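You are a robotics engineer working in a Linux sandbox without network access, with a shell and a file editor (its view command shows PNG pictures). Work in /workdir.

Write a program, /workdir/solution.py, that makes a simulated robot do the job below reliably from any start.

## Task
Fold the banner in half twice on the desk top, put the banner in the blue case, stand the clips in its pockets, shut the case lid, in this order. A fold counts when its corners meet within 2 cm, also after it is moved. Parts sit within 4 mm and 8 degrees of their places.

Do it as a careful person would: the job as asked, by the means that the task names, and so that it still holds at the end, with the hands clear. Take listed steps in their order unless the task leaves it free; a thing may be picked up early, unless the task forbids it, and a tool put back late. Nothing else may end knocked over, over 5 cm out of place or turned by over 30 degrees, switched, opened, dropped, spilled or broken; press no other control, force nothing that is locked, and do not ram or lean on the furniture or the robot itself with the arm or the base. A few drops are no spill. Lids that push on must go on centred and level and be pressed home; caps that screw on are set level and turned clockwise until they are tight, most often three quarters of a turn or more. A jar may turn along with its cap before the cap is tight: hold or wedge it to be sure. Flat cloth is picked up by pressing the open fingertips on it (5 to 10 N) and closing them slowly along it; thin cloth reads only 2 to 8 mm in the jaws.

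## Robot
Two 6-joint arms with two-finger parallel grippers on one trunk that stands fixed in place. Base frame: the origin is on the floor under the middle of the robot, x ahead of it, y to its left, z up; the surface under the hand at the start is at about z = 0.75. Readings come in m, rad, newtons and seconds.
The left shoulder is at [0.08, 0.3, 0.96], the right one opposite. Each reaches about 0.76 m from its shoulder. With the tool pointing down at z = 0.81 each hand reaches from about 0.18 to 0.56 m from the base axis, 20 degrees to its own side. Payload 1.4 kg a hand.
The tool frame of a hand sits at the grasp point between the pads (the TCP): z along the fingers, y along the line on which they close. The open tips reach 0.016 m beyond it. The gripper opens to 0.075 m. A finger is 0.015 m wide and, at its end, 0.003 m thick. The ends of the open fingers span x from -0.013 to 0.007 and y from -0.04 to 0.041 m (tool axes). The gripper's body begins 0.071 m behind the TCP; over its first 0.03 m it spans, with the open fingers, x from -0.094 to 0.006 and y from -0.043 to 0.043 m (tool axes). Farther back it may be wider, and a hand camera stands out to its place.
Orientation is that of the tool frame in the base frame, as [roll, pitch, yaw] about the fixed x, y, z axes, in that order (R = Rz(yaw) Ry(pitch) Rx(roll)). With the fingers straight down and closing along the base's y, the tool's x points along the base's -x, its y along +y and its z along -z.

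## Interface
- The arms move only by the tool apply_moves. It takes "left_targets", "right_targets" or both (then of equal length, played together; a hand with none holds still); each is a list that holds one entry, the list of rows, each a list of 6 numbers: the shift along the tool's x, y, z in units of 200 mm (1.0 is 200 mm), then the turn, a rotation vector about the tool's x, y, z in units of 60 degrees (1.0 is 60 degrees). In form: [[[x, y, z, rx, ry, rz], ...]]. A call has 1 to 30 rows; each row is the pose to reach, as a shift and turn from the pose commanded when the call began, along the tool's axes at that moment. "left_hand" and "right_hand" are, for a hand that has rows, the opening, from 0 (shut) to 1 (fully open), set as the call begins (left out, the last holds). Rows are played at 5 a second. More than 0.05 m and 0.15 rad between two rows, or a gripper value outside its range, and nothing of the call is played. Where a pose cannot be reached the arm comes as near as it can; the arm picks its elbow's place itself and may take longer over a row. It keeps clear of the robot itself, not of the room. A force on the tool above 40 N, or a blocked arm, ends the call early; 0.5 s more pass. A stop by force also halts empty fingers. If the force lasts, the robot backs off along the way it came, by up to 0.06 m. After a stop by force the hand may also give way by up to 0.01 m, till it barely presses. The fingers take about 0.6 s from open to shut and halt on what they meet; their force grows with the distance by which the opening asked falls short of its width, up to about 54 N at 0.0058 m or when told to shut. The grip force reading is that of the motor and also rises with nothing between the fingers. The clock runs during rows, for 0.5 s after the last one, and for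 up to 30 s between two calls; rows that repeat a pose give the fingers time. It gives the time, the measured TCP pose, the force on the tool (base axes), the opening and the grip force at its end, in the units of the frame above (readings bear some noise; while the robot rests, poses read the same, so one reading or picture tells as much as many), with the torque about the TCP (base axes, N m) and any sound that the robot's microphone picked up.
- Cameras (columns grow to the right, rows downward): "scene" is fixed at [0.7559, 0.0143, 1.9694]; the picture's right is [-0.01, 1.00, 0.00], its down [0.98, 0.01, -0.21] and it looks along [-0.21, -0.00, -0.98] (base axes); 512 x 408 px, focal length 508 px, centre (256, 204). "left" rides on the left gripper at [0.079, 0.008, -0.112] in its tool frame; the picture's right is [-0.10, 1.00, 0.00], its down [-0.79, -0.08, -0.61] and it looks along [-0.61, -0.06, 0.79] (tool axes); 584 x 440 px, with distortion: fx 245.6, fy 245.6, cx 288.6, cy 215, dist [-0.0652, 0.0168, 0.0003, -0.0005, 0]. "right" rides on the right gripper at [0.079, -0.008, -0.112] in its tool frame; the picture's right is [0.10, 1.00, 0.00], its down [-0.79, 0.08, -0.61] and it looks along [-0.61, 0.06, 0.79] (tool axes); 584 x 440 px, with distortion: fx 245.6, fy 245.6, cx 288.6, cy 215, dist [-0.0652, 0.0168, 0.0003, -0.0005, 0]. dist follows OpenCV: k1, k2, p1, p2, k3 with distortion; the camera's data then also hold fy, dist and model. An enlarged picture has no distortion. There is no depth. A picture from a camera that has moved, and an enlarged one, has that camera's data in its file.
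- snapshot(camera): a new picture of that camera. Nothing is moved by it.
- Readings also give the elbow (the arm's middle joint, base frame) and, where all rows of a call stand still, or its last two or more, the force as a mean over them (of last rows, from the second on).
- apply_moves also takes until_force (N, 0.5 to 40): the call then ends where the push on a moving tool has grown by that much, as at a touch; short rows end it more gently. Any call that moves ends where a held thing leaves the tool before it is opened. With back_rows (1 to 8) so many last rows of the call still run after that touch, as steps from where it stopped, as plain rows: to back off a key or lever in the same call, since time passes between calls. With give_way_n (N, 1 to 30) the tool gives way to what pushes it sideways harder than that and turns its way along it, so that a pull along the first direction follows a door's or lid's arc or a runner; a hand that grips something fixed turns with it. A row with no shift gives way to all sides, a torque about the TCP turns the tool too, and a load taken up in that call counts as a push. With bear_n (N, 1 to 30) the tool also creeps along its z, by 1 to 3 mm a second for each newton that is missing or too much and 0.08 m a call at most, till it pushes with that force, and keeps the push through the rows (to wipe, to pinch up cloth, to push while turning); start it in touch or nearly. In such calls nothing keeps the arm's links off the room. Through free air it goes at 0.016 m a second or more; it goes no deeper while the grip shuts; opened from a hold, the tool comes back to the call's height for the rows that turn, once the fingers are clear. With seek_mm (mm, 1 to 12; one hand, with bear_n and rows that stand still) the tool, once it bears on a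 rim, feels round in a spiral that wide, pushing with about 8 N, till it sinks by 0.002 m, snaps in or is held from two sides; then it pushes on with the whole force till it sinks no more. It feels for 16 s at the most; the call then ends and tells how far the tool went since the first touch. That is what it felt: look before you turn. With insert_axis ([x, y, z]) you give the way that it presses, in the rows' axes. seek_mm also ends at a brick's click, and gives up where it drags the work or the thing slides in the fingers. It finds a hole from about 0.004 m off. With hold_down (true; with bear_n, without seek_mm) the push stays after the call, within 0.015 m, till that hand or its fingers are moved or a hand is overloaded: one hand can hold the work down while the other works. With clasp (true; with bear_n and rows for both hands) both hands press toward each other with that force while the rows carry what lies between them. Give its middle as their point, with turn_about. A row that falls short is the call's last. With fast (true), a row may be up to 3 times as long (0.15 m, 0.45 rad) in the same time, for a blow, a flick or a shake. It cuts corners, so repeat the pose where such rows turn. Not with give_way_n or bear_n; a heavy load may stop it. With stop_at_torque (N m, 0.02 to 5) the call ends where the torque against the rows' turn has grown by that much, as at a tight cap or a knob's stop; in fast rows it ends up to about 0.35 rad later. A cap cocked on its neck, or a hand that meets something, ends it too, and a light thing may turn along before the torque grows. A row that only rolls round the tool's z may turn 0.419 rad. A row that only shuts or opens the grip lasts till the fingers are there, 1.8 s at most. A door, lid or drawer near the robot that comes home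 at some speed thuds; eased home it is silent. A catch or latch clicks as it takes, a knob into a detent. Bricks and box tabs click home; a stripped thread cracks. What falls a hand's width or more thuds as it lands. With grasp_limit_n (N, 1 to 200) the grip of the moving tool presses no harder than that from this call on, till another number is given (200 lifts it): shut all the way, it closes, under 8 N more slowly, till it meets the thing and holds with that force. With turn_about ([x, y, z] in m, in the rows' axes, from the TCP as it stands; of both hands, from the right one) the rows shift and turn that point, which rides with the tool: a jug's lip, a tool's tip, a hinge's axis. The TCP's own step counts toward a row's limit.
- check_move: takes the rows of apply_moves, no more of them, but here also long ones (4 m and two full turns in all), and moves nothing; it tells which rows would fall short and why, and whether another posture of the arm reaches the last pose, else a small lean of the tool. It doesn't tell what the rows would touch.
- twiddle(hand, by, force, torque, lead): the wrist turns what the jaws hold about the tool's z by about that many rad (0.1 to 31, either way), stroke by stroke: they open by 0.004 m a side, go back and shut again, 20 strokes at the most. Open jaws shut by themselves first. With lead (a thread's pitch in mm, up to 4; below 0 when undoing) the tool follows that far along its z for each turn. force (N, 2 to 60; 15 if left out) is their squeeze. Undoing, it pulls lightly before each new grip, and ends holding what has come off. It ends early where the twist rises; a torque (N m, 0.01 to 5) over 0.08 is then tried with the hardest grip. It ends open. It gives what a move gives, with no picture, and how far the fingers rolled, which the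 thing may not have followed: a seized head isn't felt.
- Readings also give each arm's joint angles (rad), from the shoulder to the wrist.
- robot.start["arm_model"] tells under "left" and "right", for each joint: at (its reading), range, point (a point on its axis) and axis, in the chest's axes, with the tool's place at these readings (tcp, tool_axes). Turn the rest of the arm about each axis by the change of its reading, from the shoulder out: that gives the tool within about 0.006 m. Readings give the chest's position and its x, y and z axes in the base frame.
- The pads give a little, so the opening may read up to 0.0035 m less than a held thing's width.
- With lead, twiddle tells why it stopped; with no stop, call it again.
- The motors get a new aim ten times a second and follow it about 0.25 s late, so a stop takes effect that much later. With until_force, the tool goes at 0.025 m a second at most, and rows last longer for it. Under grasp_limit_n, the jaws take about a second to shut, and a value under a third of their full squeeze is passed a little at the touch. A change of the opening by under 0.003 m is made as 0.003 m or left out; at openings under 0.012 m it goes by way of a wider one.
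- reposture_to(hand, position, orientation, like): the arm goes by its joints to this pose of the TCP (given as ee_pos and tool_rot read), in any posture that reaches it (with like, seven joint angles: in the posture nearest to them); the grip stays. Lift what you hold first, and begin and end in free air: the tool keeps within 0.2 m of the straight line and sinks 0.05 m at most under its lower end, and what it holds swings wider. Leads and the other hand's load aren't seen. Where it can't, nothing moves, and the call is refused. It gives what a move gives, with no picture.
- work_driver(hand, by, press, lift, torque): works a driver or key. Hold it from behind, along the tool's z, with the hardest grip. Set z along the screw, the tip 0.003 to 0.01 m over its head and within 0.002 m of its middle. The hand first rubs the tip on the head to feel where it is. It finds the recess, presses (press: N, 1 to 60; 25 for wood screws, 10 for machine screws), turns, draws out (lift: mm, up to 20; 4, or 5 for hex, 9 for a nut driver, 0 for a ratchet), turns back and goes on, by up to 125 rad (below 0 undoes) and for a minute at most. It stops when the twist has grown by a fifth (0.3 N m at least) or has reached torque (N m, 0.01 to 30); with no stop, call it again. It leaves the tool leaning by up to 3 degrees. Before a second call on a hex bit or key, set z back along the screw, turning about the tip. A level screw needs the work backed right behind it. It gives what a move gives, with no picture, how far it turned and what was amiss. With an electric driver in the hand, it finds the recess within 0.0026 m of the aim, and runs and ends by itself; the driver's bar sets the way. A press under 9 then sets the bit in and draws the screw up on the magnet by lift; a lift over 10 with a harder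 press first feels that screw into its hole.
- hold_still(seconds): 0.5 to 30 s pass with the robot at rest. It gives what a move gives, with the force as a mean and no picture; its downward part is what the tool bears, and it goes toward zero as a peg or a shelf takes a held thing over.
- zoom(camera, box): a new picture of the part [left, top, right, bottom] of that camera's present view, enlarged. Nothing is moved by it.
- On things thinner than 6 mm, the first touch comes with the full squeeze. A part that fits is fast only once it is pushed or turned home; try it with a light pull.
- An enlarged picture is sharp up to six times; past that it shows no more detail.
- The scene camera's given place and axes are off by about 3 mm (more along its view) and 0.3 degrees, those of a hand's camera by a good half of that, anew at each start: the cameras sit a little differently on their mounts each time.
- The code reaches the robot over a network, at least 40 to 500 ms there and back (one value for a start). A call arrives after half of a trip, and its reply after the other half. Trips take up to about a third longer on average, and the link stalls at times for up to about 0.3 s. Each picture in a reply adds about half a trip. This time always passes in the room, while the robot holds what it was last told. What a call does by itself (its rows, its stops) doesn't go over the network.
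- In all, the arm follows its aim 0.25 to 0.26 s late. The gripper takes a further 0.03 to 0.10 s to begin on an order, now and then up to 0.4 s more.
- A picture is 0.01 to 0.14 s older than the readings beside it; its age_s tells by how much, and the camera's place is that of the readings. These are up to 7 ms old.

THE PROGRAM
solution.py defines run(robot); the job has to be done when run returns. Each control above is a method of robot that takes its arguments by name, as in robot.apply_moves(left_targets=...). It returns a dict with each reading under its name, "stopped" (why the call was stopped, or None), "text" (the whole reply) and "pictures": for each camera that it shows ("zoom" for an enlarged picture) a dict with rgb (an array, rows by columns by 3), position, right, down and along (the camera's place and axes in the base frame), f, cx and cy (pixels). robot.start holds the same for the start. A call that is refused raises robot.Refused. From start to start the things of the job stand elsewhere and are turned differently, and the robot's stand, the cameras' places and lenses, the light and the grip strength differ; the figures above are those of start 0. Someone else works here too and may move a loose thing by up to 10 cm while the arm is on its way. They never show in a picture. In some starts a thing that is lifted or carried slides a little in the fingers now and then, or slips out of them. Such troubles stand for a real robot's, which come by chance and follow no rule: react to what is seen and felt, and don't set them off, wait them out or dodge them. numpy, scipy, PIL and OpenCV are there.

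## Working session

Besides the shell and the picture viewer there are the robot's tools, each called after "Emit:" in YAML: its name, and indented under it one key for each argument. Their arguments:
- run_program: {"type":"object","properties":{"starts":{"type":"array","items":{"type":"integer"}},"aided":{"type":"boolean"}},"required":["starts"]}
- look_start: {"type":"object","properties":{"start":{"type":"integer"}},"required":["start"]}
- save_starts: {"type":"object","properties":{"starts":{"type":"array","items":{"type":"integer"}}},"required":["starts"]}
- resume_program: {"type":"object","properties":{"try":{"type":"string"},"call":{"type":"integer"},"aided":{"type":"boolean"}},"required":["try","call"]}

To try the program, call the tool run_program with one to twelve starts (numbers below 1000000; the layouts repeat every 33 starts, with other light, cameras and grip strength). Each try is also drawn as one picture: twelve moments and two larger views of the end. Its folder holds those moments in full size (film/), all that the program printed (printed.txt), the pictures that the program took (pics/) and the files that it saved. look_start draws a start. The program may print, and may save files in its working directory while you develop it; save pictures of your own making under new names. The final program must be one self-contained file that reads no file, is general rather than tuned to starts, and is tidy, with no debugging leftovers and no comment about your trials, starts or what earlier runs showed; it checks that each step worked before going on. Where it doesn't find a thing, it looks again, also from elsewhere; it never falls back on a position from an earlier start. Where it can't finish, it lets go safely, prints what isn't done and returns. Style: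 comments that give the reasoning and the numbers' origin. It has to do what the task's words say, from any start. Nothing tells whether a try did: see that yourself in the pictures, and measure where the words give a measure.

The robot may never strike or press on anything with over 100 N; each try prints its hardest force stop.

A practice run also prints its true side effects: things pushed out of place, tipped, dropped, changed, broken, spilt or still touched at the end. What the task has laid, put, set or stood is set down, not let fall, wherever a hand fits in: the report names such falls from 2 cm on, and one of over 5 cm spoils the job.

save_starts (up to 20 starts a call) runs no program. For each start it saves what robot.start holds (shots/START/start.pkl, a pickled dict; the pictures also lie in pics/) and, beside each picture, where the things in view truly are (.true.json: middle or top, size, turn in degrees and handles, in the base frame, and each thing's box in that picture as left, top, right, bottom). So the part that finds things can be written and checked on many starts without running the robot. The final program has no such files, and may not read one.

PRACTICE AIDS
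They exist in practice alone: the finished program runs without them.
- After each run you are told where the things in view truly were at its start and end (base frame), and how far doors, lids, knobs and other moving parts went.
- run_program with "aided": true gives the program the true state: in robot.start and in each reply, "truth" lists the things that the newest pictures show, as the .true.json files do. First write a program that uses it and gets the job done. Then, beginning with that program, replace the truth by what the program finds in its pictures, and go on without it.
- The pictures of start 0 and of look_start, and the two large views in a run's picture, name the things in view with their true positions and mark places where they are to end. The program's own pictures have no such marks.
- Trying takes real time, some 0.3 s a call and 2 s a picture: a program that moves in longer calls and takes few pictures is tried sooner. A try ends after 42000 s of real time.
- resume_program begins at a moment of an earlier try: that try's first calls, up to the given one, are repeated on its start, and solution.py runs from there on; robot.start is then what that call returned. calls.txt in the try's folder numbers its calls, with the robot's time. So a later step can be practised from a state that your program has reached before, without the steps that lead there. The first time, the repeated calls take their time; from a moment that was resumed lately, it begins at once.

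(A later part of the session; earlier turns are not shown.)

```bash
cd /workdir; cat src/70_clips.py src/80_lid.py src/90_run.py
```

```text
# ---------------------------------------------------------------------------------------------
# The clips
# ---------------------------------------------------------------------------------------------

CLIP_GRIP_HEIGHT = 0.016  # of the fingertips over the clip's foot: they stay above the pockets' frame
CLIP_HOVER = 0.045  # from here the hand camera sees all of the clip past the fingers
CLIP_PACE = 0.25  # a clip that slips out at this speed is too slow to topple
# A pocket leaves 1.2 mm a side and the arm hits a place to about 2 mm, so the clip goes in leaning, one corner first.
# Across and along the pocket: the lean, how far from the far walls the corner enters, how far past them the hand aims.
POCKET_LEAN, POCKET_ENTRY, POCKET_OVER = np.array([0.2, 0.16]), 0.005, np.array([0.007, 0.01])
POCKET_PRESS = 0.003  # the hand aims this far under what the clip rides on


class Hold:
    """A way for a hand to hold a clip: the hand's yaw and tilt, and the clip's yaw against the hand's."""

    def __init__(self, hand, yaw, tilt, twist, opening):
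        self.hand, self.yaw, self.tilt, self.twist, self.opening = hand, yaw, tilt, twist, opening
        self.high = 0.0  # how much higher than planned the fingers took it

    def pose(self, place, yaw, rise=0.0):
        """The hand's pose when the held clip stands at a place. Tilted fingers reach a little past its middle."""
        axes = tool(yaw, self.tilt)
        past, lower = (0.006 * self.tilt, 0.004) if self.tilt else (-0.003, 0.0)
        return at(place + past * heading(yaw), CLIP_GRIP_HEIGHT - lower + rise) - TIP * axes[:, 2], axes


class PocketView:
    """A pocket and the held clip as one picture shows both, so that the errors of arm and camera drop out.

    The seat is the shift of the clip's foot from the TCP and its turn, in the tool's axes.
    """

    def __init__(self, floor, axes, seat):
        self.floor, self.axes, self.seat = floor, axes, seat

    def foot(self, pose):
        """Where the clip's foot is against the pocket's floor when the hand has this pose."""
        return (pose[0] + pose[1] @ self.seat[:3] - self.floor) @ self.axes

    def pose(self, yaw, shift, height, lean=(0, 0)):
        """The hand's pose with the clip's foot this far from the pocket's floor, and its top leaning that way."""
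        axes = self.axes @ turn(np.append(across(lean), 0)) @ tool(yaw) @ turn(-self.seat[3:])
        return self.floor + self.axes @ np.append(shift, height) - axes @ self.seat[:3], axes


class ClipHands(Crew):
    """Picks clips up, moves them about the desk and stands them in the pockets."""

    def __init__(self, arms, eyes):
        super().__init__(arms, eyes)
        self.others, self.cloth = [], np.zeros((0, 2))  # the clips and the points of the banner that a hand has to keep off

    def survey(self, count):
        """The clips on the desk; if the scene camera shows fewer than so many, the hands' cameras look too."""
        self.park()
        clips = self.eyes.clips()
        for camera in self.other_views() if len(clips) < count else ():
            clips += [new for new in self.eyes.clips(camera)
                      if new.match > 0.6 and all(norm(new.place - clip.place) > 0.035 for clip in clips)]
            if len(clips) >= count:
                break
        return clips

    def room(self, hand, pose, opening):
        """How far fingers, gripper and camera stay from the case and from what lies on the desk, taken as 35 mm high."""
        fingers = [[x, side * (opening / 2 + 0.006), 0.008, 0.007] for side in (-1, 1) for x in (-0.008, 0.003)]
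        spheres = np.vstack([fingers, HAND_SPHERES[[0, 1, 2, 3, 8, 9]]])
        middles = pose[0] + spheres[:, :3] @ pose[1].T
        things = np.vstack([self.cloth] + [other.solid().edges()[0][:, :2] for other in self.others])
        level = np.linalg.norm(middles[:, None, :2] - things, axis=-1).min(1, initial=1)
        gaps = np.hypot(level, np.maximum(middles[:, 2] - DESK_Z - 0.035, 0)) - spheres[:, 3]
        return min(gaps.min(), self.case.clearance(hand, pose), off_trunk(hand, pose))

    def hold_for(self, hand, clip, then=None):
        """The best way to take a clip, with which the hand can also stand it at the place then; None if there is none.

        The right hand takes it as the pockets need it: upright and across its width.
        """
        out, best, least = outward(hand, clip.place), None, np.inf
        ways = product(range(4), (0, -0.25, 0.25, -0.5, 0.5), np.arange(0, 0.91, 0.1))
        for quarter, off, tilt in ways if hand == "left" else product((0, 2), [0], [0]):
            yaw = out + wrap(clip.yaw + quarter * np.pi / 2 + off - out)
            cost = 1.2 * (quarter % 2) + 4 * abs(off) + 2 * tilt + 0.3 * abs(yaw - out)
            if cost > least or abs(yaw - out) > MOST_TWIST:
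                continue
            width = 2 * (CLIP_HALF[0] * abs(np.sin(yaw - clip.yaw)) + CLIP_HALF[1] * abs(np.cos(yaw - clip.yaw)))
            hold = Hold(hand, yaw, tilt, quarter * np.pi / 2, width + (0.01 if clip.foot > 0 else 0.018))
            poses = [hold.pose(clip.place, yaw)] + ([] if then is None else [hold.pose(then, outward(hand, then))])
            if min(joint_room(hand, *pose, elbow=0) for pose in poses) > 0.05:
                cost += 200 * max(0.0, 0.008 - self.room(hand, poses[0], hold.opening)) - 4 * min(joint_room(hand, *poses[0]) - 0.1, 0)
                if cost < least:
                    best, least = hold, cost
        return best

    def sight(self, hand, clip):
        """The clip nearest to an expected one as the hand's camera shows it, or None."""
        camera = self.eyes.from_hand(hand)
        patches = [patch for patch in orange_patches(camera) if norm(patch[0] - clip.place) < 0.15]
        if not patches:
            return None
        _, mask = min(patches, key=lambda patch: norm(patch[0] - clip.place))
        seen = min(fit_clips(camera, mask, clip.foot, 0.005), key=lambda seen: norm(seen.place - clip.place))
        log('sight', hand[0], mm(seen.place - clip.place), round(np.degrees(seen.yaw)), 'foot', mm(seen.foot), round(seen.match, 2))
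        return seen if seen.match > 0.45 else None

    def pick(self, hand, clip, then=None):
        """Returns the hold, or None if the clip wasn't got. It may have been moved meanwhile, so the hand looks first."""
        arms = self.arms
        for _ in range(3):
            self.others = [other for other in self.others if norm(other.place - clip.place) > 0.022]
            hold = self.hold_for(hand, clip, then)
            if hold is None:
                return None
            self.travel({hand: within_reach(hand, hold.pose(clip.place, hold.yaw, CLIP_HOVER))}, {hand: hold.opening}, wait=1)
            seen = self.sight(hand, clip)
            if seen is None:
                return None
            turned = wrap(seen.yaw - clip.yaw, np.pi)
            if norm(seen.place - clip.place) < 0.02 and abs(turned) < 0.25:
                break
            clip = Clip(*seen.place, seen.yaw, clip.foot)
        else:
            return None
        hold.yaw += turned
        arms.go(hand, within_reach(hand, hold.pose(seen.place, hold.yaw, seen.foot + 0.025)), speed=0.1, wait=1)
        lag = (arms.aim[hand][0] - arms.pose(hand)[0])[:2]
        arms.go(hand, hold.pose(seen.place + lag, hold.yaw, seen.foot), speed=0.06)
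        log('pick', hand[0], mm(seen.place), 'yaw', round(np.degrees(hold.yaw)), 'tilt', round(hold.tilt, 1), 'twist', round(hold.twist, 1), 'off', mm(arms.pose(hand)[0] - hold.pose(seen.place, hold.yaw, seen.foot)[0]))
        arms.grip({hand: 0.0}, grasp_limit_n=30)
        hold.high = arms.pose(hand)[0][2] - hold.pose(seen.place, hold.yaw, seen.foot)[0][2]
        log('gap', arms.gap(hand))
        if self.has_clip(hand):
            return hold
        arms.grip({hand: hold.opening})
        return None

    def has_clip(self, hand):
        return 0.019 < self.arms.gap(hand) < 0.05

    def put(self, hold, place, yaw):
        """Stand the held clip on the desk, with the hand at the given yaw. Returns whether it came along."""
        arms, hand = self.arms, hold.hand
        if self.travel({hand: within_reach(hand, hold.pose(place, yaw, 0.02))}, height=0.09, pace=CLIP_PACE):
            arms.grip({hand: 0.0})
        if not self.has_clip(hand):
            return False
        # Aiming a little into the desk, the soft arm makes sure that the clip stands before the fingers open.
        arms.go(hand, within_reach(hand, hold.pose(place, yaw, 0.012)), hold.pose(place, yaw, hold.high - 0.005), speed=[0.15, 0.05])
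        log('put', hand[0], mm(place), 'off', mm(arms.pose(hand)[0] - hold.pose(place, yaw, hold.high)[0]), arms.state[hand + '_force'])
        arms.grip({hand: hold.opening})
        arms.go(hand, within_reach(hand, hold.pose(place, yaw, 0.04)), speed=0.12)
        return True

    def clear_lane(self, draw_heap_from):
        """Move the clips that stand where the banner has to be spread into a row at the desk top's left end."""
        side, drawn = self.eyes.first_case.place[1], 0

        def off_cloth(clip):
            return np.linalg.norm(self.cloth - clip.place, axis=1).min(initial=1)

        for _ in range(9):
            clips, view = self.survey(len(POCKET_YS)), self.eyes.banner()
            self.cloth = np.vstack([view.line[::5], view.chart.points[::8, ::8, :2][view.mask[::8, ::8] & view.found]])
            inside = [clip for clip in clips if clip.place[1] < side + 0.72 and (clip.place[0] < self.edge + 0.4 or off_cloth(clip) < 0.05)]
            if not inside:
                break
            clip = max(inside, key=lambda clip: clip.place[1] - clip.place[0])
            # Where the heap lies against a clip, the fingers would take both.
            if off_cloth(clip) < CLIP_HALF[1] + 0.002 and view.area < 0.4 * LONG * SHORT and drawn < 2:
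                draw_heap_from(clip.place, view)
                drawn += 1
                continue
            self.others = [other for other in clips if other is not clip]
            spots = [np.array([self.edge + x, side + y]) for y in (0.785, 0.86) for x in np.arange(0.045, 0.34, 0.01)]
            spot = next(spot for spot in spots if all(norm(spot - other.place) > 0.068 for other in self.others))
            hold = self.pick("left", clip, spot)
            if hold:
                self.put(hold, spot, outward("left", spot))
        self.cloth = self.cloth[:0]

    def set_out(self, hold):
        """Stand the held clip where the right hand can take it upright. Returns it, or None if it was lost."""
        best, least = None, np.inf
        for x, y in product(np.arange(0.05, 0.3, 0.02), np.arange(0.21, 0.6, 0.02)):
            place = np.array([self.edge + x, self.case.place[1] + y])
            cost = max(norm(place - ARM_ROOT["right"]) - 0.42, 0) * 20 + norm(place - ARM_ROOT[hold.hand])
            if cost < least and all(norm(place - other.place) > 0.085 for other in self.others):
                # Its length is to point toward the right arm, as far as the hand's yaw allows.
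                out = outward(hold.hand, place)
                yaw = out + np.clip(wrap(outward("right", place) + hold.twist - out, np.pi), hold.tilt - 1.3, 1.3 - hold.tilt)
                pose = hold.pose(place, yaw)
                if joint_room(hold.hand, *pose) > 0.1 and self.room(hold.hand, pose, hold.opening) > 0.01:
                    best, least = (place, yaw), cost
        return Clip(*best[0], best[1] - hold.twist) if self.put(hold, *best) else None

    def view_pocket(self, pocket, seat):
        """What the right hand's camera shows of a pocket and the held clip, or None."""
        camera, (point, axes) = self.eyes.from_hand("right"), self.arms.pose("right")
        case = self.eyes.case_from("right", camera)
        if case is None:
            return None
        screen = CASE_BODY.placed(*case).as_screen()
        seat, _, match = fit_edges(lambda v: (CLIP.placed(point + axes @ v[:3], axes @ turn(v[3:]) @ POINTING_DOWN) + screen, camera),
                                   seat, [0.003, 0.002, 0.002, 0.01, 0.04, 0.01], orangeness(camera.rgb), (14, 7, 4, 3), camera.hidden)
        view = PocketView(case[0] + case[1] @ [POCKET_X, pocket, CASE_FLOOR], case[1], seat)
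        log('  seat', (seat[:3] * 1000).round(1), np.degrees(seat[3:]).round(1), round(match, 2), 'off', mm(view.foot((point, axes))))
        dbg_pocket(self, pocket)
        return view if match > 0.35 else None

    def insert(self, hold, pocket, yaw):
        """Stand the clip that the right hand holds in a pocket; yaw is the hand's against the case. Returns whether it is in."""
        arms = self.arms
        seat = np.array([-0.003, 0, TIP + CLIP_GRIP_HEIGHT + hold.high, 0, 0, 0])
        above = self.case.point([POCKET_X, pocket, seat[2] + CASE_RIM + 0.012]), tool(self.case.yaw + yaw)
        if self.travel({"right": above}, height=0.095, wait=1, pace=CLIP_PACE):
            return False
        view = self.view_pocket(pocket, seat)
        # Leaning away from the case's near wall and toward its middle keeps the fingers off the walls.
        way, half = np.array([1.0, -np.sign(pocket)]), np.array(CLIP_HALF[::-1])
        lean, entry, over = POCKET_LEAN * way, -POCKET_ENTRY * way, POCKET_OVER * way
        # The foot's heights at which the low corner is on the floor, level with the frame, and the high edges rest on the frame.
        down = half @ POCKET_LEAN
        level = down + FRAME_TOP - CASE_FLOOR
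        deep, shallow = np.sort(level - (half + POCKET_HALF - POCKET_ENTRY) * POCKET_LEAN)
        # The low corner dips in; sliding on, it meets the pocket's two walls, and the high edges slip off the frame.
        steps = [(entry, shallow, lean), ([over[0], entry[1]], deep, lean), (over * [0.7, 1], deep - 0.002, lean),
                 (0.0012 * way, down, lean), (0 * way, 0, 0 * lean)]
        for attempt in range(4):
            if view is None:
                return False
            if attempt:
                arms.go("right", view.pose(yaw, [0, 0], level + 0.015), speed=0.06)
            arms.go("right", view.pose(yaw, entry, level + 0.012, lean), view.pose(yaw, entry, level + 0.005, lean), speed=0.04, wait=1)
            view = self.view_pocket(pocket, view.seat)
            if view is None:
                return False
            lag = arms.aim["right"][0] - arms.pose("right")[0]
            for shift, height, leaning in steps:
                point, axes = view.pose(yaw, shift, height - POCKET_PRESS, leaning)
                if arms.go("right", (point + lag, axes), speed=0.025):
                    break
            log('  in', mm(view.foot(arms.pose("right"))), arms.state['right_force'])
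            if self.has_clip("right") and view.foot(arms.pose("right"))[2] < 0.004:
                arms.grip({"right": 0.031})
                arms.go("right", raised(arms.aim["right"], 0.05), speed=0.08)
                dbg_seated(self, pocket)
                return True
        return False

    def stand_clips(self):
        """Each clip goes from the left hand over the desk to the right one, which alone reaches all pockets."""
        for _ in range(12):
            self.park()
            self.locate_case()
            filled, astray = self.eyes.clips_at_case()
            # The hand faces the way that its wrist turns most easily, and has the filled pockets behind it.
            side = 1 if outward("right", self.case.point([POCKET_X, 0, 0])) > self.case.yaw else -1
            empty = [pocket for pocket in POCKET_YS[::side] if pocket not in filled]
            if not empty:
                return
            self.others = astray or self.survey(len(empty))
            if not self.others:
                raise Trouble("a clip is not to be seen")
            clip = min(self.others, key=lambda clip: norm(clip.place - ARM_ROOT["right"]))
            if not astray and norm(clip.place - ARM_ROOT["right"]) > 0.46:
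                hold = self.pick("left", min(self.others, key=lambda clip: norm(clip.place - ARM_ROOT["left"])))
                clip = hold and self.set_out(hold)
                self.park()
            hold = clip and self.pick("right", clip)
            if hold and not self.insert(hold, empty[0], side * np.pi / 2) and self.has_clip("right"):
                self.set_out(hold)
        raise Trouble("not all clips would go into the pockets")
# ---------------------------------------------------------------------------------------------
# The lid
# ---------------------------------------------------------------------------------------------

TAB_GRIP = 0.273  # from the hinge; the fingertips, 12 mm past this, then miss the lid's edge as the tab swings round
MOST_PRESS = 36  # newtons, just under the arm's own force stop


class LidHand(Crew):
    """Takes the tab by its sides, so that it can pivot between the pads, and eases the lid down."""

    def on_tab(self, angle, shift, back=0.0):
        """The right hand's pose with the ends of its pads on the tab, drawn back along the fingers by so much."""
        tab = Case(*self.case.place, self.case.yaw, angle).on_lid(TAB_GRIP) + shift
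        for tilt in np.arange(0.7 * min(angle, 1.0), 1.5, 0.02):
            axes = tool(self.case.yaw, tilt)
            point = tab - axes @ [-0.003, 0, 0.004]
            if joint_room("right", point, axes) > 0.12:
                break
        return point - back * axes[:, 2], axes

    def tab_in(self, camera, angle):
        """The shift from its expected place at which a picture shows the tab's end, with the lid at this angle; or None."""
        case, near = Case(*self.case.place, self.case.yaw, angle), np.zeros(camera.rgb.shape[:2], np.uint8)
        corners = product((LID_LENGTH - 0.015, TAB_END + 0.03), (-2 * TAB_HALF, 2 * TAB_HALF))
        fill_hull(near, camera.pixels([case.on_lid(*corner) for corner in corners]))
        red, blue, _ = tints(camera.rgb)
        # Red over blue measures under 0.4 on the desk and, as it shines, 0.7 to 1.7 on the tab, which fills a sixth of this patch.
        near = (near > 0) & ~camera.hidden
        least = max(0.5, 0.7 * np.percentile(np.append((red - blue)[near], 0), 92))
        orange = cv2.morphologyEx((near & (red - blue > least)).astype(np.uint8), cv2.MORPH_OPEN, disc(1))
        if orange.sum() < 50:
            return None
        hinge = case.on_lid(0)
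        radial, sideways, normal = (case.on_lid(*step) - hinge for step in np.eye(3))
        rays = camera.rays(np.argwhere(orange)[:, ::-1])
        points = camera.position - hinge + rays * ((hinge - camera.position) @ normal / (rays @ normal))[:, None]
        sides, end = np.percentile(points @ sideways, [1, 99]), np.percentile(points @ radial, 98)
        log('tab', mm(sides), mm(end))
        return sides.mean() * sideways + (end - TAB_END) * radial if abs(np.ptp(sides) - 2 * TAB_HALF) < 0.012 else None

    def take_tab(self):
        """The open fingers leave 7 mm on each side of the tab, so the hand comes to rest and looks twice on its way in.

        Returns the tab's shift if the fingers have it, else None.
        """
        arms, lid, shift = self.arms, self.case.lid, np.zeros(3)
        self.travel({"right": self.on_tab(lid, shift, 0.07)}, {"right": FULL_GAP}, wait=3)
        for back in (0.035, 0.03):
            shift = self.tab_in(self.eyes.from_hand("right"), lid)
            if shift is None:
                return None
            arms.go("right", self.on_tab(lid, shift, back), speed=0.08, wait=1)
            arms.settle(["right"], 0.0015, 3)
        stopped = arms.go("right", self.on_tab(lid, shift), speed=0.05, wait=1)
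        dbg_lid(self, 'at tab', shift)
        if not stopped and norm(arms.pose("right")[0] - arms.aim["right"][0]) < 0.009:
            arms.grip({"right": 0.0}, grasp_limit_n=25)
        return shift if TAB_HALF < arms.gap("right") < 2 * TAB_HALF + 0.006 else None

    def lower(self):
        arms, shift = self.arms, self.take_tab()
        if shift is not None:
            path = [self.on_tab(share * self.case.lid + 0.04, share * shift) for share in np.linspace(1, 0, 19)[1:]]
            arms.go("right", *path, speed=[0.13] * 16 + [0.08] * 2)
            dbg_lid(self, 'down', shift)
        arms.grip({"right": FULL_GAP})
        point, axes = arms.aim["right"]
        arms.go("right", within_reach("right", (point - 0.05 * axes[:, 2], axes)), speed=0.12)

    def press(self, shift):
        """Press the lid home, within the case's outline so that the case doesn't tip. Returns whether it is home."""
        arms, clicks = self.arms, self.arms.clicks
        spot, axes = self.case.point([0.015 - CASE_HALF, 0, HINGE[2] + 0.002 + TIP]) + shift, tool(self.case.yaw)
        self.travel({"right": (spot + UP * 0.04, axes)}, {"right": 0.0}, wait=2)
        for depth in np.arange(0, 0.1, 0.008):
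            stopped = arms.go("right", (spot - UP * depth, axes), speed=0.03)
            log('lid press', mm(depth), mm(arms.pose("right")[0] - spot), arms.state['right_force'], arms.clicks)
            if stopped or arms.clicks > clicks or arms.state["right_force"][2] > MOST_PRESS - 5:
                break
        # Resting on its catch, the lid's edge stands 12 mm higher than when it is home.
        home = arms.clicks > clicks or arms.pose("right")[0][2] < spot[2] + 0.003
        arms.go("right", (spot + UP * 0.05, axes), speed=0.1)
        return home

    def lid_down(self):
        """The tab's shift if the lid is down, which it shows by lying before the case; else None."""
        self.park()
        shift = self.tab_in(self.eyes.scene(self.case.point(box_corners([-0.2, -0.15, 0], [0.15, 0.15, 0.05]))), 0.0)
        # With the lid up, the clips show next to that place.
        return shift if shift is not None and norm(shift) < 0.02 else None

    def shut_lid(self):
        for _ in range(5):
            clicks, shift = self.arms.clicks, self.lid_down()
            if shift is None:
                guesses = [Case(*self.case.place, self.case.yaw, np.radians(angle)) for angle in (85, 95, 105)]
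                if not self.eyes.check_case(*guesses):
                    self.locate_case()
                self.lower()
                shift = self.lid_down()
            if shift is not None:
                self.case.lid = 0.0
                if (self.arms.clicks > clicks or self.press(shift)) and self.lid_down() is not None:
                    return
        raise Trouble("the lid would not shut")
# ---------------------------------------------------------------------------------------------
# The job
# ---------------------------------------------------------------------------------------------


def get_ready(crew):
    """Clear the scene camera's view, find the case, and learn from it how far off arms and cameras are."""
    arms = crew.arms
    arms.follow({hand: [raised(arms.aim[hand], 0.04), PARKED[hand]] for hand in HANDS}, 0.4)
    crew.locate_case()
    calibrate(crew.eyes)


def run(robot):
    arms = Arms(robot)
    eyes = Eyes(robot, arms)
    cloth, clips, lid = Stower(arms, eyes), ClipHands(arms, eyes), LidHand(arms, eyes)
    steps = [("find the case", lambda: get_ready(cloth)),
             ("fold the banner twice and put it in the case", lambda: cloth.pack(clips.clear_lane)),
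             ("stand the clips in the pockets", clips.stand_clips),
             ("shut the lid", lid.shut_lid)]
    for number, (_, step) in enumerate(steps):
        try:
            step()
        except (Trouble, robot.Refused) as trouble:
            print(f"Stopped, as {trouble}. Not done: " + "; ".join(name for name, _ in steps[number:]) + ".")
            with suppress(Trouble, robot.Refused):
                if eyes.case:
                    cloth.let_go()
            return
    print("The banner is folded and in the case, the clips stand in the pockets, and the lid is shut.")
```

```bash
cd /workdir; cat src/30_bannerview.py src/35_clipview.py src/40_eyes.py
```

```text
# ---------------------------------------------------------------------------------------------
# Seeing the banner
# ---------------------------------------------------------------------------------------------

LONG, SHORT = 0.42, 0.297  # the banner's sides, measured where it lay flat


class Tip:
    """A pointed place of the banner's outline, with the two edges that leave it."""

    def __init__(self, place, edges, index=0):
        self.place, self.edges, self.index = place, edges, index
        self.inward = unit(edges[0] + edges[1])
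        self.angle = float(np.arccos(np.clip(edges[0] @ edges[1], -1, 1)))
        self.lack = 0.0  # by how much the cloth falls short of it

    @classmethod
    def square(cls, place, inward):
        return cls(place, [heading(bearing(inward) + side * np.pi / 4) for side in (-1, 1)])

    @classmethod
    def side(cls, place, inward):
        """A place on a straight edge."""
        tip = cls(place, [-across(inward), across(inward)])
        tip.inward = inward
        return tip


class BannerView:
    """The banner's outline on the desk and the tips of that outline, from one picture."""

    def __init__(self, camera, low, high, height=0.002):
        self.camera = camera
        self.chart = chart = Chart(low, high, height)
        self.tint = camera.sample(np.where(camera.hidden, 0, purpleness(camera.rgb)), chart.points)
        self.hidden = cv2.dilate(camera.sample(camera.hidden.astype(np.uint8), chart.points, 1), disc(4))
        self.hidden[[0, 1, -2, -1]] = self.hidden[:, [0, 1, -2, -1]] = 1
        ground = cv2.morphologyEx((self.tint > 0.3).astype(np.uint8), cv2.MORPH_OPEN, disc(1))
        # The print is too pale to tell from the floor by itself, but it is never far from the ground colour.
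        mask = ground | (cv2.morphologyEx(ground, cv2.MORPH_CLOSE, disc(11)) & (self.tint > 0.06))
        labels, count = ndimage.label(ndimage.binary_fill_holes(cv2.morphologyEx(mask, cv2.MORPH_CLOSE, disc(2))))
        sizes = np.bincount(labels.ravel(), minlength=2)[1:]
        self.mask = labels == 1 + sizes.argmax()
        self.area = sizes.max() * chart.cell**2
        self.found = self.area > 4e-4
        self.tips, self.line = [], np.zeros((0, 2))
        if self.found:
            self.middle = chart.points[self.mask][:, :2].mean(0)
            self.line = self._even(chart.outline(self.mask))
            self.seen = chart.read(self.hidden, self.line) == 0
            self.tips = self._find_tips()

    @staticmethod
    def _even(line):
        """The outline smoothed and with one point for each millimetre."""
        line = ndimage.gaussian_filter1d(line, 1.5, axis=0, mode="wrap")
        line = np.vstack([line, line[:1]])
        run = np.append(0, np.cumsum(np.linalg.norm(np.diff(line, axis=0), axis=1)))
        steps = np.arange(0, run[-1], 0.001)
        return np.column_stack([np.interp(steps, run, line[:, k]) for k in (0, 1)])

    def _find_tips(self):
        line = self.line
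        ahead, behind = np.roll(line, -18, 0) - line, np.roll(line, 18, 0) - line
        opening = (np.arctan2(behind[:, 1], behind[:, 0]) - np.arctan2(ahead[:, 1], ahead[:, 0])) % (2 * np.pi)
        sharpest = (opening == ndimage.minimum_filter1d(opening, 31, mode="wrap")) & (opening < np.radians(140))
        return [self._tip_at(index) for index in np.flatnonzero(sharpest & self.seen)]

    def _tip_at(self, index):
        sides = [self.line[(index + sign * np.arange(5, 26)) % len(self.line)] for sign in (1, -1)]
        edges = [unit(side[10:].mean(0) - side[:10].mean(0)) for side in sides]
        tip = Tip(self.line[index], edges, index)
        if tip.angle > np.radians(150):
            tip.inward = across(unit(edges[0] - edges[1]))
        return tip

    def tip_toward(self, direction):
        """The place of the outline that sticks out farthest in a direction."""
        index = int(np.argmax(self.line @ direction))
        return min([tip for tip in self.tips if norm(tip.place - self.line[index]) < 0.012] or [self._tip_at(index)],
                   key=lambda tip: tip.angle)

    def straight(self, index, steps):
        """A point of the line that fits the outline these steps on from an index, and its direction."""
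        part = self.line[(index + steps) % len(self.line)]
        way = np.linalg.svd(part - part.mean(0), full_matrices=False)[2][0]
        return part.mean(0), way * np.sign(way @ (part[-1] - part[0]))

    def corner_toward(self, direction):
        """The corner farthest in a direction, placed where its two edges would meet even if it is turned in."""
        corner = self.tip_toward(direction)
        for _ in range(2):
            (first, onward), (second, back) = (self.straight(corner.index, sign * np.arange(28, 86)) for sign in (1, -1))
            if abs(onward @ back) < 0.9:
                place = first + onward * np.linalg.solve(np.column_stack([onward, -back]), second - first)[0]
                gaps = np.linalg.norm(self.line - place, axis=1)
                corner = Tip(place, [onward, back], int(gaps.argmin()))
                corner.lack = max(0.0, -cv2.pointPolygonTest(self.line.astype(np.float32), tuple(map(float, place)), True))
        return corner

    def along_edge(self, corner, sign, distance):
        """The place on the outline that far from a corner, counterclockwise if the sign is 1."""
        order = (corner.index + sign * np.arange(len(self.line))) % len(self.line)
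        index = order[np.argmax(np.linalg.norm(self.line[order] - corner.place, axis=1) >= distance)]
        return Tip.side(self.line[index], across(self.straight(index, np.arange(-22, 41) * sign)[1] * sign))

    def printed(self, lane, aheads, lefts):
        """The share of the banner that shows print in this part of a lane."""
        local = lane.local(self.chart.points[..., :2] - lane.origin)
        part = (cv2.erode(self.mask.astype(np.uint8), disc(4)) > 0) & (self.hidden == 0)
        for axis, (low, high) in enumerate((aheads, lefts)):
            part &= (low < local[..., axis]) & (local[..., axis] < high)
        return (self.tint[part] < 0.3).sum() / (part.sum() + 100)


class Lane:
    """A strip of the desk along which the banner is drawn out; its trailing edge comes to rest at the origin."""

    def __init__(self, origin, slant, cost=0.0):
        self.origin, self.slant, self.cost = np.array(origin), slant, cost
        self.ahead, self.left = heading(slant), across(heading(slant))

    @classmethod
    def behind(cls, tips):
        """The lane that starts at an end of the banner, given as its left and right tip."""
        return cls((tips[0].place + tips[1].place) / 2, bearing(tips[0].place - tips[1].place) - np.pi / 2)

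    def point(self, ahead, left=0.0):
        return self.origin + ahead * self.ahead + left * self.left

    def local(self, way):
        return np.stack([way @ self.ahead, way @ self.left], -1)

    def sides(self, ahead, width):
        """The places that far ahead on the left and the right edge of a cloth in the lane."""
        return [Tip.side(self.point(ahead, side * width / 2), -side * self.left) for side in (1, -1)]

    def ends(self, depth, left=0.0):
        """The places on the far and the near edge of a cloth in the lane."""
        return [Tip.side(self.point(depth, left), -self.ahead), Tip.side(self.point(0, left), self.ahead)]


class Sheet(Lane):
    """The banner as a lane of about the given slant that starts between its two near corners."""

    def __init__(self, view, slant):
        way = Lane([0, 0], slant)
        self.view, self.near = view, [view.corner_toward(0.8 * side * way.left - way.ahead) for side in (1, -1)]
        lane = Lane.behind(self.near)
        super().__init__(lane.origin, lane.slant)
        self.width = norm(self.near[0].place - self.near[1].place)
        local = self.local(view.line - self.origin)
        self.extent = np.ptp(local, axis=0)
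        # The depth in each of five strips, which a layer that sticks out adds to.
        strips = [local[abs(local[:, 1] - share * self.width) < 0.06 * self.width, 0] for share in (0.4, 0.2, 0, -0.2, -0.4)]
        self.depths = np.array([np.ptp(strip) if len(strip) else 0.0 for strip in strips])
        self.depth = float(np.median(self.depths))
        log('sheet', mm(self.origin), round(self.slant, 2), 'w', mm(self.width), 'd', mm(self.depths), 'ext', mm(self.extent), 'corners', [(mm(c.lack), round(np.degrees(c.angle))) for c in self.near], 'A', round(view.area, 3))

    def apart(self, width, depth):
        """How far apart the corners of a fold of this size lie, by its outline.

        A layer that sticks out sideways adds as much to the width, a longer one half as much to the depth.
        Blur takes a millimetre or two off the width.
        """
        return np.hypot(max(self.extent[1] - width + 0.001, 0), 2 * max(self.depths.max() - depth - 0.001, 0))

    def is_neat(self, width, depth, most_apart):
        """Whether it is such a fold, with whole corners that meet. A crease that stands up takes some off the depth."""
        return (self.apart(width, depth) < most_apart and max(corner.lack for corner in self.near) < 0.003 + most_apart / 2
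                and self.width > width - 0.012 and self.depths.min() > depth - 0.018)

    def on_sides(self, distance):
        """The places on the left and the right edge that far from the near corners."""
        return [self.view.along_edge(corner, sign, distance) for corner, sign in zip(self.near, (-1, 1))]

    def widths(self):
        """Those of its far and its near edge."""
        far = [self.view.corner_toward(0.8 * side * self.left + self.ahead).place for side in (1, -1)]
        return np.array([norm(far[0] - far[1]), self.width])

    def midline(self):
        """The lane right across its middle, and the depth there. Both are taken just beside it, where no ridge stands."""
        local = self.local(self.view.line - self.origin)
        near, far = np.percentile(local[abs(abs(local[:, 1]) - 0.035) < 0.015, 0], [25, 75])
        return Lane(self.point(near), self.slant), far - near
# ---------------------------------------------------------------------------------------------
# Seeing the clips
# ---------------------------------------------------------------------------------------------

CLEAR = 0.75  # a clip that stands free bears out over 0.9 of its outline, a wrong fit under 0.6


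class Clip:
    """Where a clip stands on the desk; its yaw is that of its length, and counts up to half a turn."""

    def __init__(self, x, y, yaw, foot=0.0, match=1.0):
        self.place, self.yaw, self.foot = np.array([x, y]), yaw, foot
        self.match = match  # the share of its outline that a picture bore out

    def solid(self):
        return CLIP.placed(at(self.place, self.foot), yawed(self.yaw))

    def corners(self):
        half = np.array([*CLIP_HALF, CLIP_HEIGHT])
        return at(self.place, self.foot) + box_corners(half * [-1, -1, 0], half) @ yawed(self.yaw).T


def place_of(camera, mask):
    """About where a clip stands that shows as this patch."""
    return camera.on_plane(np.argwhere(mask).mean(0)[None, ::-1], CLIP_HEIGHT / 2)[0]


def orange_patches(camera):
    """The orange patches that are as large as one to three clips on the desk would show there, as (place, mask)."""
    orange = ((orangeness(camera.rgb) > 0.5) & ~camera.hidden).astype(np.uint8)
    count, labels, stats, middles = cv2.connectedComponentsWithStats(cv2.morphologyEx(orange, cv2.MORPH_CLOSE, disc(1)))
    patches = []
    for label in range(1, count):
        place = camera.on_plane(middles[label][None], CLIP_HEIGHT / 2)[0]
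        expected = cv2.contourArea(cv2.convexHull(camera.pixels(Clip(*place, 0).corners()).astype(np.float32)))
        if 0.3 * expected < stats[label, cv2.CC_STAT_AREA] < 3.5 * expected:
            patches.append((place, labels == label))
    return patches


def fit_clip(camera, mask, foot=0.0, foot_doubt=0.001):
    """The clip that shows as this patch."""
    def overlap(yaw):
        drawn = np.zeros(mask.shape, np.uint8)
        fill_hull(drawn, camera.pixels(Clip(*place, yaw).corners()))
        return (mask & (drawn > 0)).sum() / (mask | (drawn > 0)).sum()

    def fitted(yaw):
        numbers, _, match = fit_edges(lambda v: (Clip(*v).solid(), camera), [*place, yaw, foot], [0.01, 0.01, 0.3, foot_doubt],
                                      orangeness(camera.rgb), (max(3, size / 6), max(3, size / 12), 3), camera.hidden)
        return Clip(*numbers, match)

    place, size = place_of(camera, mask), np.sqrt(mask.sum())
    yaw = max(np.arange(0, np.pi, np.pi / 12), key=overlap)
    clip = fitted(yaw)
    return clip if clip.match > CLEAR else max([clip] + [fitted(yaw + k * np.pi / 4) for k in (1, 2, 3)], key=lambda clip: clip.match)


def fit_clips(camera, mask, *foot):
    """The clip that shows as this patch, or the two or three that stand so close that they run together in it."""
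    spots = np.argwhere(mask)
    off = spots - spots.mean(0)
    order = np.argsort(off @ np.linalg.svd(off, full_matrices=False)[2][0])
    clips = []
    for count in (1, 2, 3):
        for part in np.array_split(spots[order], count):
            piece = np.zeros_like(mask)
            piece[tuple(part.T)] = True
            clips.append(fit_clip(camera, piece, *foot))
        if max(clip.match for clip in clips) > CLEAR:
            break
    clips.sort(key=lambda clip: -clip.match)
    return [clip for rank, clip in enumerate(clips) if (rank == 0 or clip.match > 0.5)
            and all(norm(clip.place - better.place) > 2 * CLIP_HALF[1] for better in clips[:rank] if better.match > 0.5)]


def seated_in(camera, origin, axes, pocket):
    """Whether a picture shows a clip seated in this pocket of the case at that origin and with those axes.

    One that sits on the frame or leans would show 4 mm or more off the middle, or with another outline.
    """
    screen = CASE_BODY.placed(origin, axes).as_screen()

    def build(off):
        return CLIP.placed(origin + axes @ [POCKET_X + off[0], pocket + off[1], CASE_FLOOR], axes @ yawed(np.pi / 2 + off[2])) + screen, camera

    off, _, match = fit_edges(build, np.zeros(3), [0.002, 0.002, 0.05], orangeness(camera.rgb), (7, 4, 3), camera.hidden)
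    log('  seated', pocket, (off[:2] * 1000).round(1), round(np.degrees(off[2])), round(match, 2))
    return np.abs(off[:2]).max() < 0.0035 and abs(off[2]) < 0.12 and match > 0.4
# ---------------------------------------------------------------------------------------------
# Looking
# ---------------------------------------------------------------------------------------------

# Drawn back and aside, the hands hide least of the desk from the scene camera.
PARKED = {hand: (np.array([0.16, 0.5 * SIDE[hand], 1.0]), tool(0.9 * SIDE[hand])) for hand in HANDS}


class Eyes:
    """Takes pictures with the cameras' true places, and keeps track of the case."""

    def __init__(self, robot, arms):
        self.robot, self.arms = robot, arms
        self.overview = Camera(robot.start["pictures"]["scene"])
        self.scene_error = np.zeros(6)
        self.mount_error = {hand: np.zeros(6) for hand in HANDS}
        self.case = self.first_case = None

    def scene(self, points=None):
        """A picture of the scene camera, enlarged to just hold the given points."""
        if points is None:
            camera = Camera(self.robot.snapshot(camera="scene")["pictures"]["scene"])
        else:
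            pixels, size = self.overview.pixels(points), np.array(self.overview.rgb.shape[1::-1])
            low = np.clip(np.floor(pixels.min(0)) - 3, 0, size - 20)
            high = np.clip(np.ceil(pixels.max(0)) + 4, low + 20, size)
            camera = Camera(self.robot.zoom(camera="scene", box=[int(v) for v in (*low, *high)])["pictures"]["zoom"])
        camera = camera.moved(self.scene_error, self.overview.position)
        camera.hidden = self._behind_arms(camera, HANDS)
        return camera

    def from_hand(self, hand):
        arms = self.arms
        camera = Camera(self.robot.snapshot(camera=hand)["pictures"][hand])
        (read_at, read_axes), (point, axes) = arms.reading(hand), arms.pose(hand)
        camera = camera.moved(np.append(point - read_at, turn_between(read_axes, axes)), read_at)
        camera = camera.moved((self.mount_error[hand].reshape(2, 3) @ axes.T).ravel(), point)
        # The outline of fingers and gripper, traced in a picture and taken back into the tool's axes.
        mask = np.zeros(camera.rgb.shape[:2], np.uint8)
        finger = np.array([[0.007, 0, 0.017], [0.007, 0.004, 0.017], [-0.005, 0.016, -0.015], [-0.028, 0.06, -0.038],
                           [-0.045, 0.05, -0.055], [-0.045, 0, -0.04]]) + [0, arms.gap(hand) / 2, 0]
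        body = np.array([[x, y, z] for x, z in ((-0.03, -0.038), (-0.06, -0.13)) for y in (-0.075, 0.075)])
        for part in (finger, finger * [1, -1, 1], body):
            fill_hull(mask, camera.pixels(point + part @ axes.T))
        camera.hidden = cv2.dilate(mask, disc(3)) > 0
        return camera

    def _behind_arms(self, camera, hands):
        """The pixels that the arms may hide, from generous boxes round their links."""
        mask = np.zeros(camera.rgb.shape[:2], np.uint8)
        cube = box_corners([-1] * 3, [1] * 3)
        for hand in hands:
            point, axes = self.arms.pose(hand)
            links = [np.append(ARM_ROOT[hand], SHOULDER_Z), np.array(self.arms.state[hand + "_elbow"]),
                     point - axes @ (WRIST_TO_TCP + [0, 0, WRIST_LINK]), point - axes @ (WRIST_TO_TCP - [0, 0, 0.05])]
            for start, end, girth in zip(links, links[1:], (0.04, 0.04, 0.05)):
                fill_hull(mask, camera.pixels(np.vstack([start + girth * cube, end + girth * cube])))
            half = self.arms.gap(hand) / 2
            fingers = np.vstack([box_corners([-0.013, -half - 0.004, 0], [0.007, half + 0.004, TIP]),
                                 box_corners([-0.085, -0.06, -0.11], [0.006, 0.06, -0.06])])
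            for part in (fingers, box_corners([0, -0.03, -0.16], [0.105, 0.03, -0.09])):
                fill_hull(mask, camera.pixels(point + part @ axes.T))
        return mask > 0

    def find_case(self, camera):
        """Look for the open case all over the desk, and fit it in an enlarged picture. Returns whether it was found."""
        colour = blueness(camera.rgb)
        chart = Chart([0.1, -0.9], [0.8, 0.5], FRAME_TOP, 0.005)
        seen = camera.sample(np.where(camera.hidden, 0, colour - 0.5).astype(np.float32), chart.points)
        # From above it is a blue square with a grey frame round four pockets, and bare desk before and beside it.
        offsets = np.stack(np.meshgrid(*[np.arange(-0.22, 0.221, 0.005)] * 2, indexing="ij"), -1)
        yaws, scores = np.radians(np.arange(-36, 37, 6)), []
        for yaw in yaws:
            x, y = np.moveaxis(offsets @ yawed(yaw)[:2, :2], -1, 0)
            out = np.maximum(abs(x), abs(y)) - CASE_HALF
            pocket = (abs(x - POCKET_X) < POCKET_HALF[0]) & (np.abs(y[..., None] - POCKET_YS).min(-1) < POCKET_HALF[1])
            pattern = np.select([(out > 0.02) & (out < 0.05) & (x < 0), out > 0, pocket, x < DIVIDER_X[0]], [-1, 0, 2, -2], 1)
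            scores.append(cv2.filter2D(seen, -1, pattern.astype(np.float32), borderType=cv2.BORDER_CONSTANT))
        score, yaw = np.max(scores, 0), yaws[np.argmax(scores, 0)]
        peaks = np.argwhere(score == ndimage.maximum_filter(score, 9))
        peaks = sorted(map(tuple, peaks), key=lambda peak: -score[peak])[:6]
        # Other blue things look much the same at this coarse scale; the edges tell them apart.
        fits = [self._fit_case(camera, Case(*chart.points[peak][:2], yaw[peak]), (8, 5, 3)) for peak in peaks]
        if not self.check_case(max(fits, key=lambda fit: fit[1])[0]):
            return False
        self.first_case = self.first_case or self.case
        return True

    def check_case(self, *guesses):
        """Fit the case, which is light and may have been pushed, in an enlarged picture. Returns whether it fits."""
        camera = self.scene(guesses[0].point(box_corners([-0.18, -0.17, 0], [0.2, 0.17, 0.1])))
        camera.hidden |= covered(camera.rgb)
        case, match = max((self._fit_case(camera, guess, (12, 6, 3)) for guess in guesses), key=lambda fit: fit[1])
        log('case', mm(case.place), np.degrees([case.yaw, case.lid]).round(1), round(match, 2))
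        if match > 0.5:
            self.case = case
        return match > 0.5

    @staticmethod
    def _fit_case(camera, guess, reaches):
        numbers, _, match = fit_edges(lambda v: (Case(*v).solid(), camera), [*guess.place, guess.yaw, guess.lid],
                                      [0.03, 0.03, 0.2, 0.05], blueness(camera.rgb), reaches, camera.hidden)
        return Case(*numbers), match

    def register(self, camera, pivot, spread, reaches):
        """How a camera has to be shifted and turned to see the case where it stands."""
        solid = self.case.solid()
        return fit_edges(lambda change: (solid, camera.moved(change, pivot)), np.zeros(6), spread,
                         blueness(camera.rgb), reaches, camera.hidden)

    def case_from(self, hand, camera):
        """The case's origin and axes as they are to a hand, from its picture; None if the case isn't made out."""
        point, camera = self.arms.pose(hand)[0], copy(camera)
        camera.hidden = camera.hidden | covered(camera.rgb)
        change, _, match = self.register(camera, point, [0.006] * 3 + [0.02] * 3, (14, 8, 4, 3))
        log('  case from hand', mm(change[:3]), np.degrees(change[3:]).round(1), round(match, 2))
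        # The hand truly is elsewhere by that change, so to the hand the case seems off the other way.
        back = turn(-change[3:])
        origin = point + back @ (at(self.case.place, 0) - point - change[:3])
        return (origin, back @ yawed(self.case.yaw)) if match > 0.45 else None

    def desk(self, low, high):
        """An enlarged picture of a part of the desk."""
        return self.without_lid(self.scene(box_corners(at(low, 0), at(high, 0.03))))

    def without_lid(self, camera):
        """The picture with the lid masked, whose purple label and orange tab are like banner and clips."""
        mask = camera.hidden.astype(np.uint8)
        for length, half in ((LID_LENGTH, CASE_HALF), (TAB_END + 0.015, TAB_HALF + 0.015)):
            spots = product(np.linspace(0, length, 7), np.linspace(-half, half, 7), (-0.005, 0.005))
            points = np.array([self.case.on_lid(*spot) for spot in spots])
            in_view = (points - camera.position) @ camera.axes[:, 2] > 0.35 * np.linalg.norm(points - camera.position, axis=1)
            if in_view.any():
                fill_hull(mask, camera.pixels(points[in_view]))
        camera.hidden = mask > 0
        return camera

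    def banner(self, camera=None):
        """The banner as it lies on the desk to the left of the case."""
        low, high = self.first_case.place + [-0.21, 0.1], self.first_case.place + [0.36, 0.84]
        return BannerView(camera or self.desk(low, high), low, high)

    def banner_near(self, hand, place, height, reach=0.13):
        """The banner round a place, as that hand's camera shows it."""
        view = BannerView(self.without_lid(self.from_hand(hand)), place - reach, place + reach, height)
        dbg_near(view, hand)
        return view

    def clips(self, camera=None):
        """The clips on the desk to the left of the case."""
        low, high = self.first_case.place + [-0.2, 0.14], self.first_case.place + [0.42, 0.95]
        camera = camera or self.desk(low, high)
        clips = [clip for place, mask in orange_patches(camera) if ((low < place) & (place < high)).all() for clip in fit_clips(camera, mask)]
        log('clips', [(mm(c.place), round(np.degrees(c.yaw)), round(c.match, 2)) for c in clips])
        return [clip for clip in clips if clip.match > 0.25]

    def clips_at_case(self):
        """The pockets in which a clip is seated, and the other clips in the case and before it."""
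        case = self.case
        camera = self.desk(*np.sort(case.point([[-0.18, -0.16, 0], [0.1, 0.16, 0]])[:, :2], 0))
        filled, astray = [], []
        for place, mask in orange_patches(camera):
            y = case.local(at(place, 0))[1]
            pocket = min(POCKET_YS, key=lambda pocket: abs(pocket - y))
            if norm(place - case.point([POCKET_X, pocket, 0])[:2]) < 0.02 and seated_in(camera, at(case.place, 0), yawed(case.yaw), pocket):
                filled.append(pocket)
            elif abs(y) < 0.14:
                astray.append(fit_clip(camera, mask, CASE_FLOOR))
        log('clips at case', filled, [(mm(self.case.local(at(c.place, 0))[:2] - [POCKET_X, 0]), round(np.degrees(c.yaw)), round(c.match, 2)) for c in astray])
        return filled, astray
```

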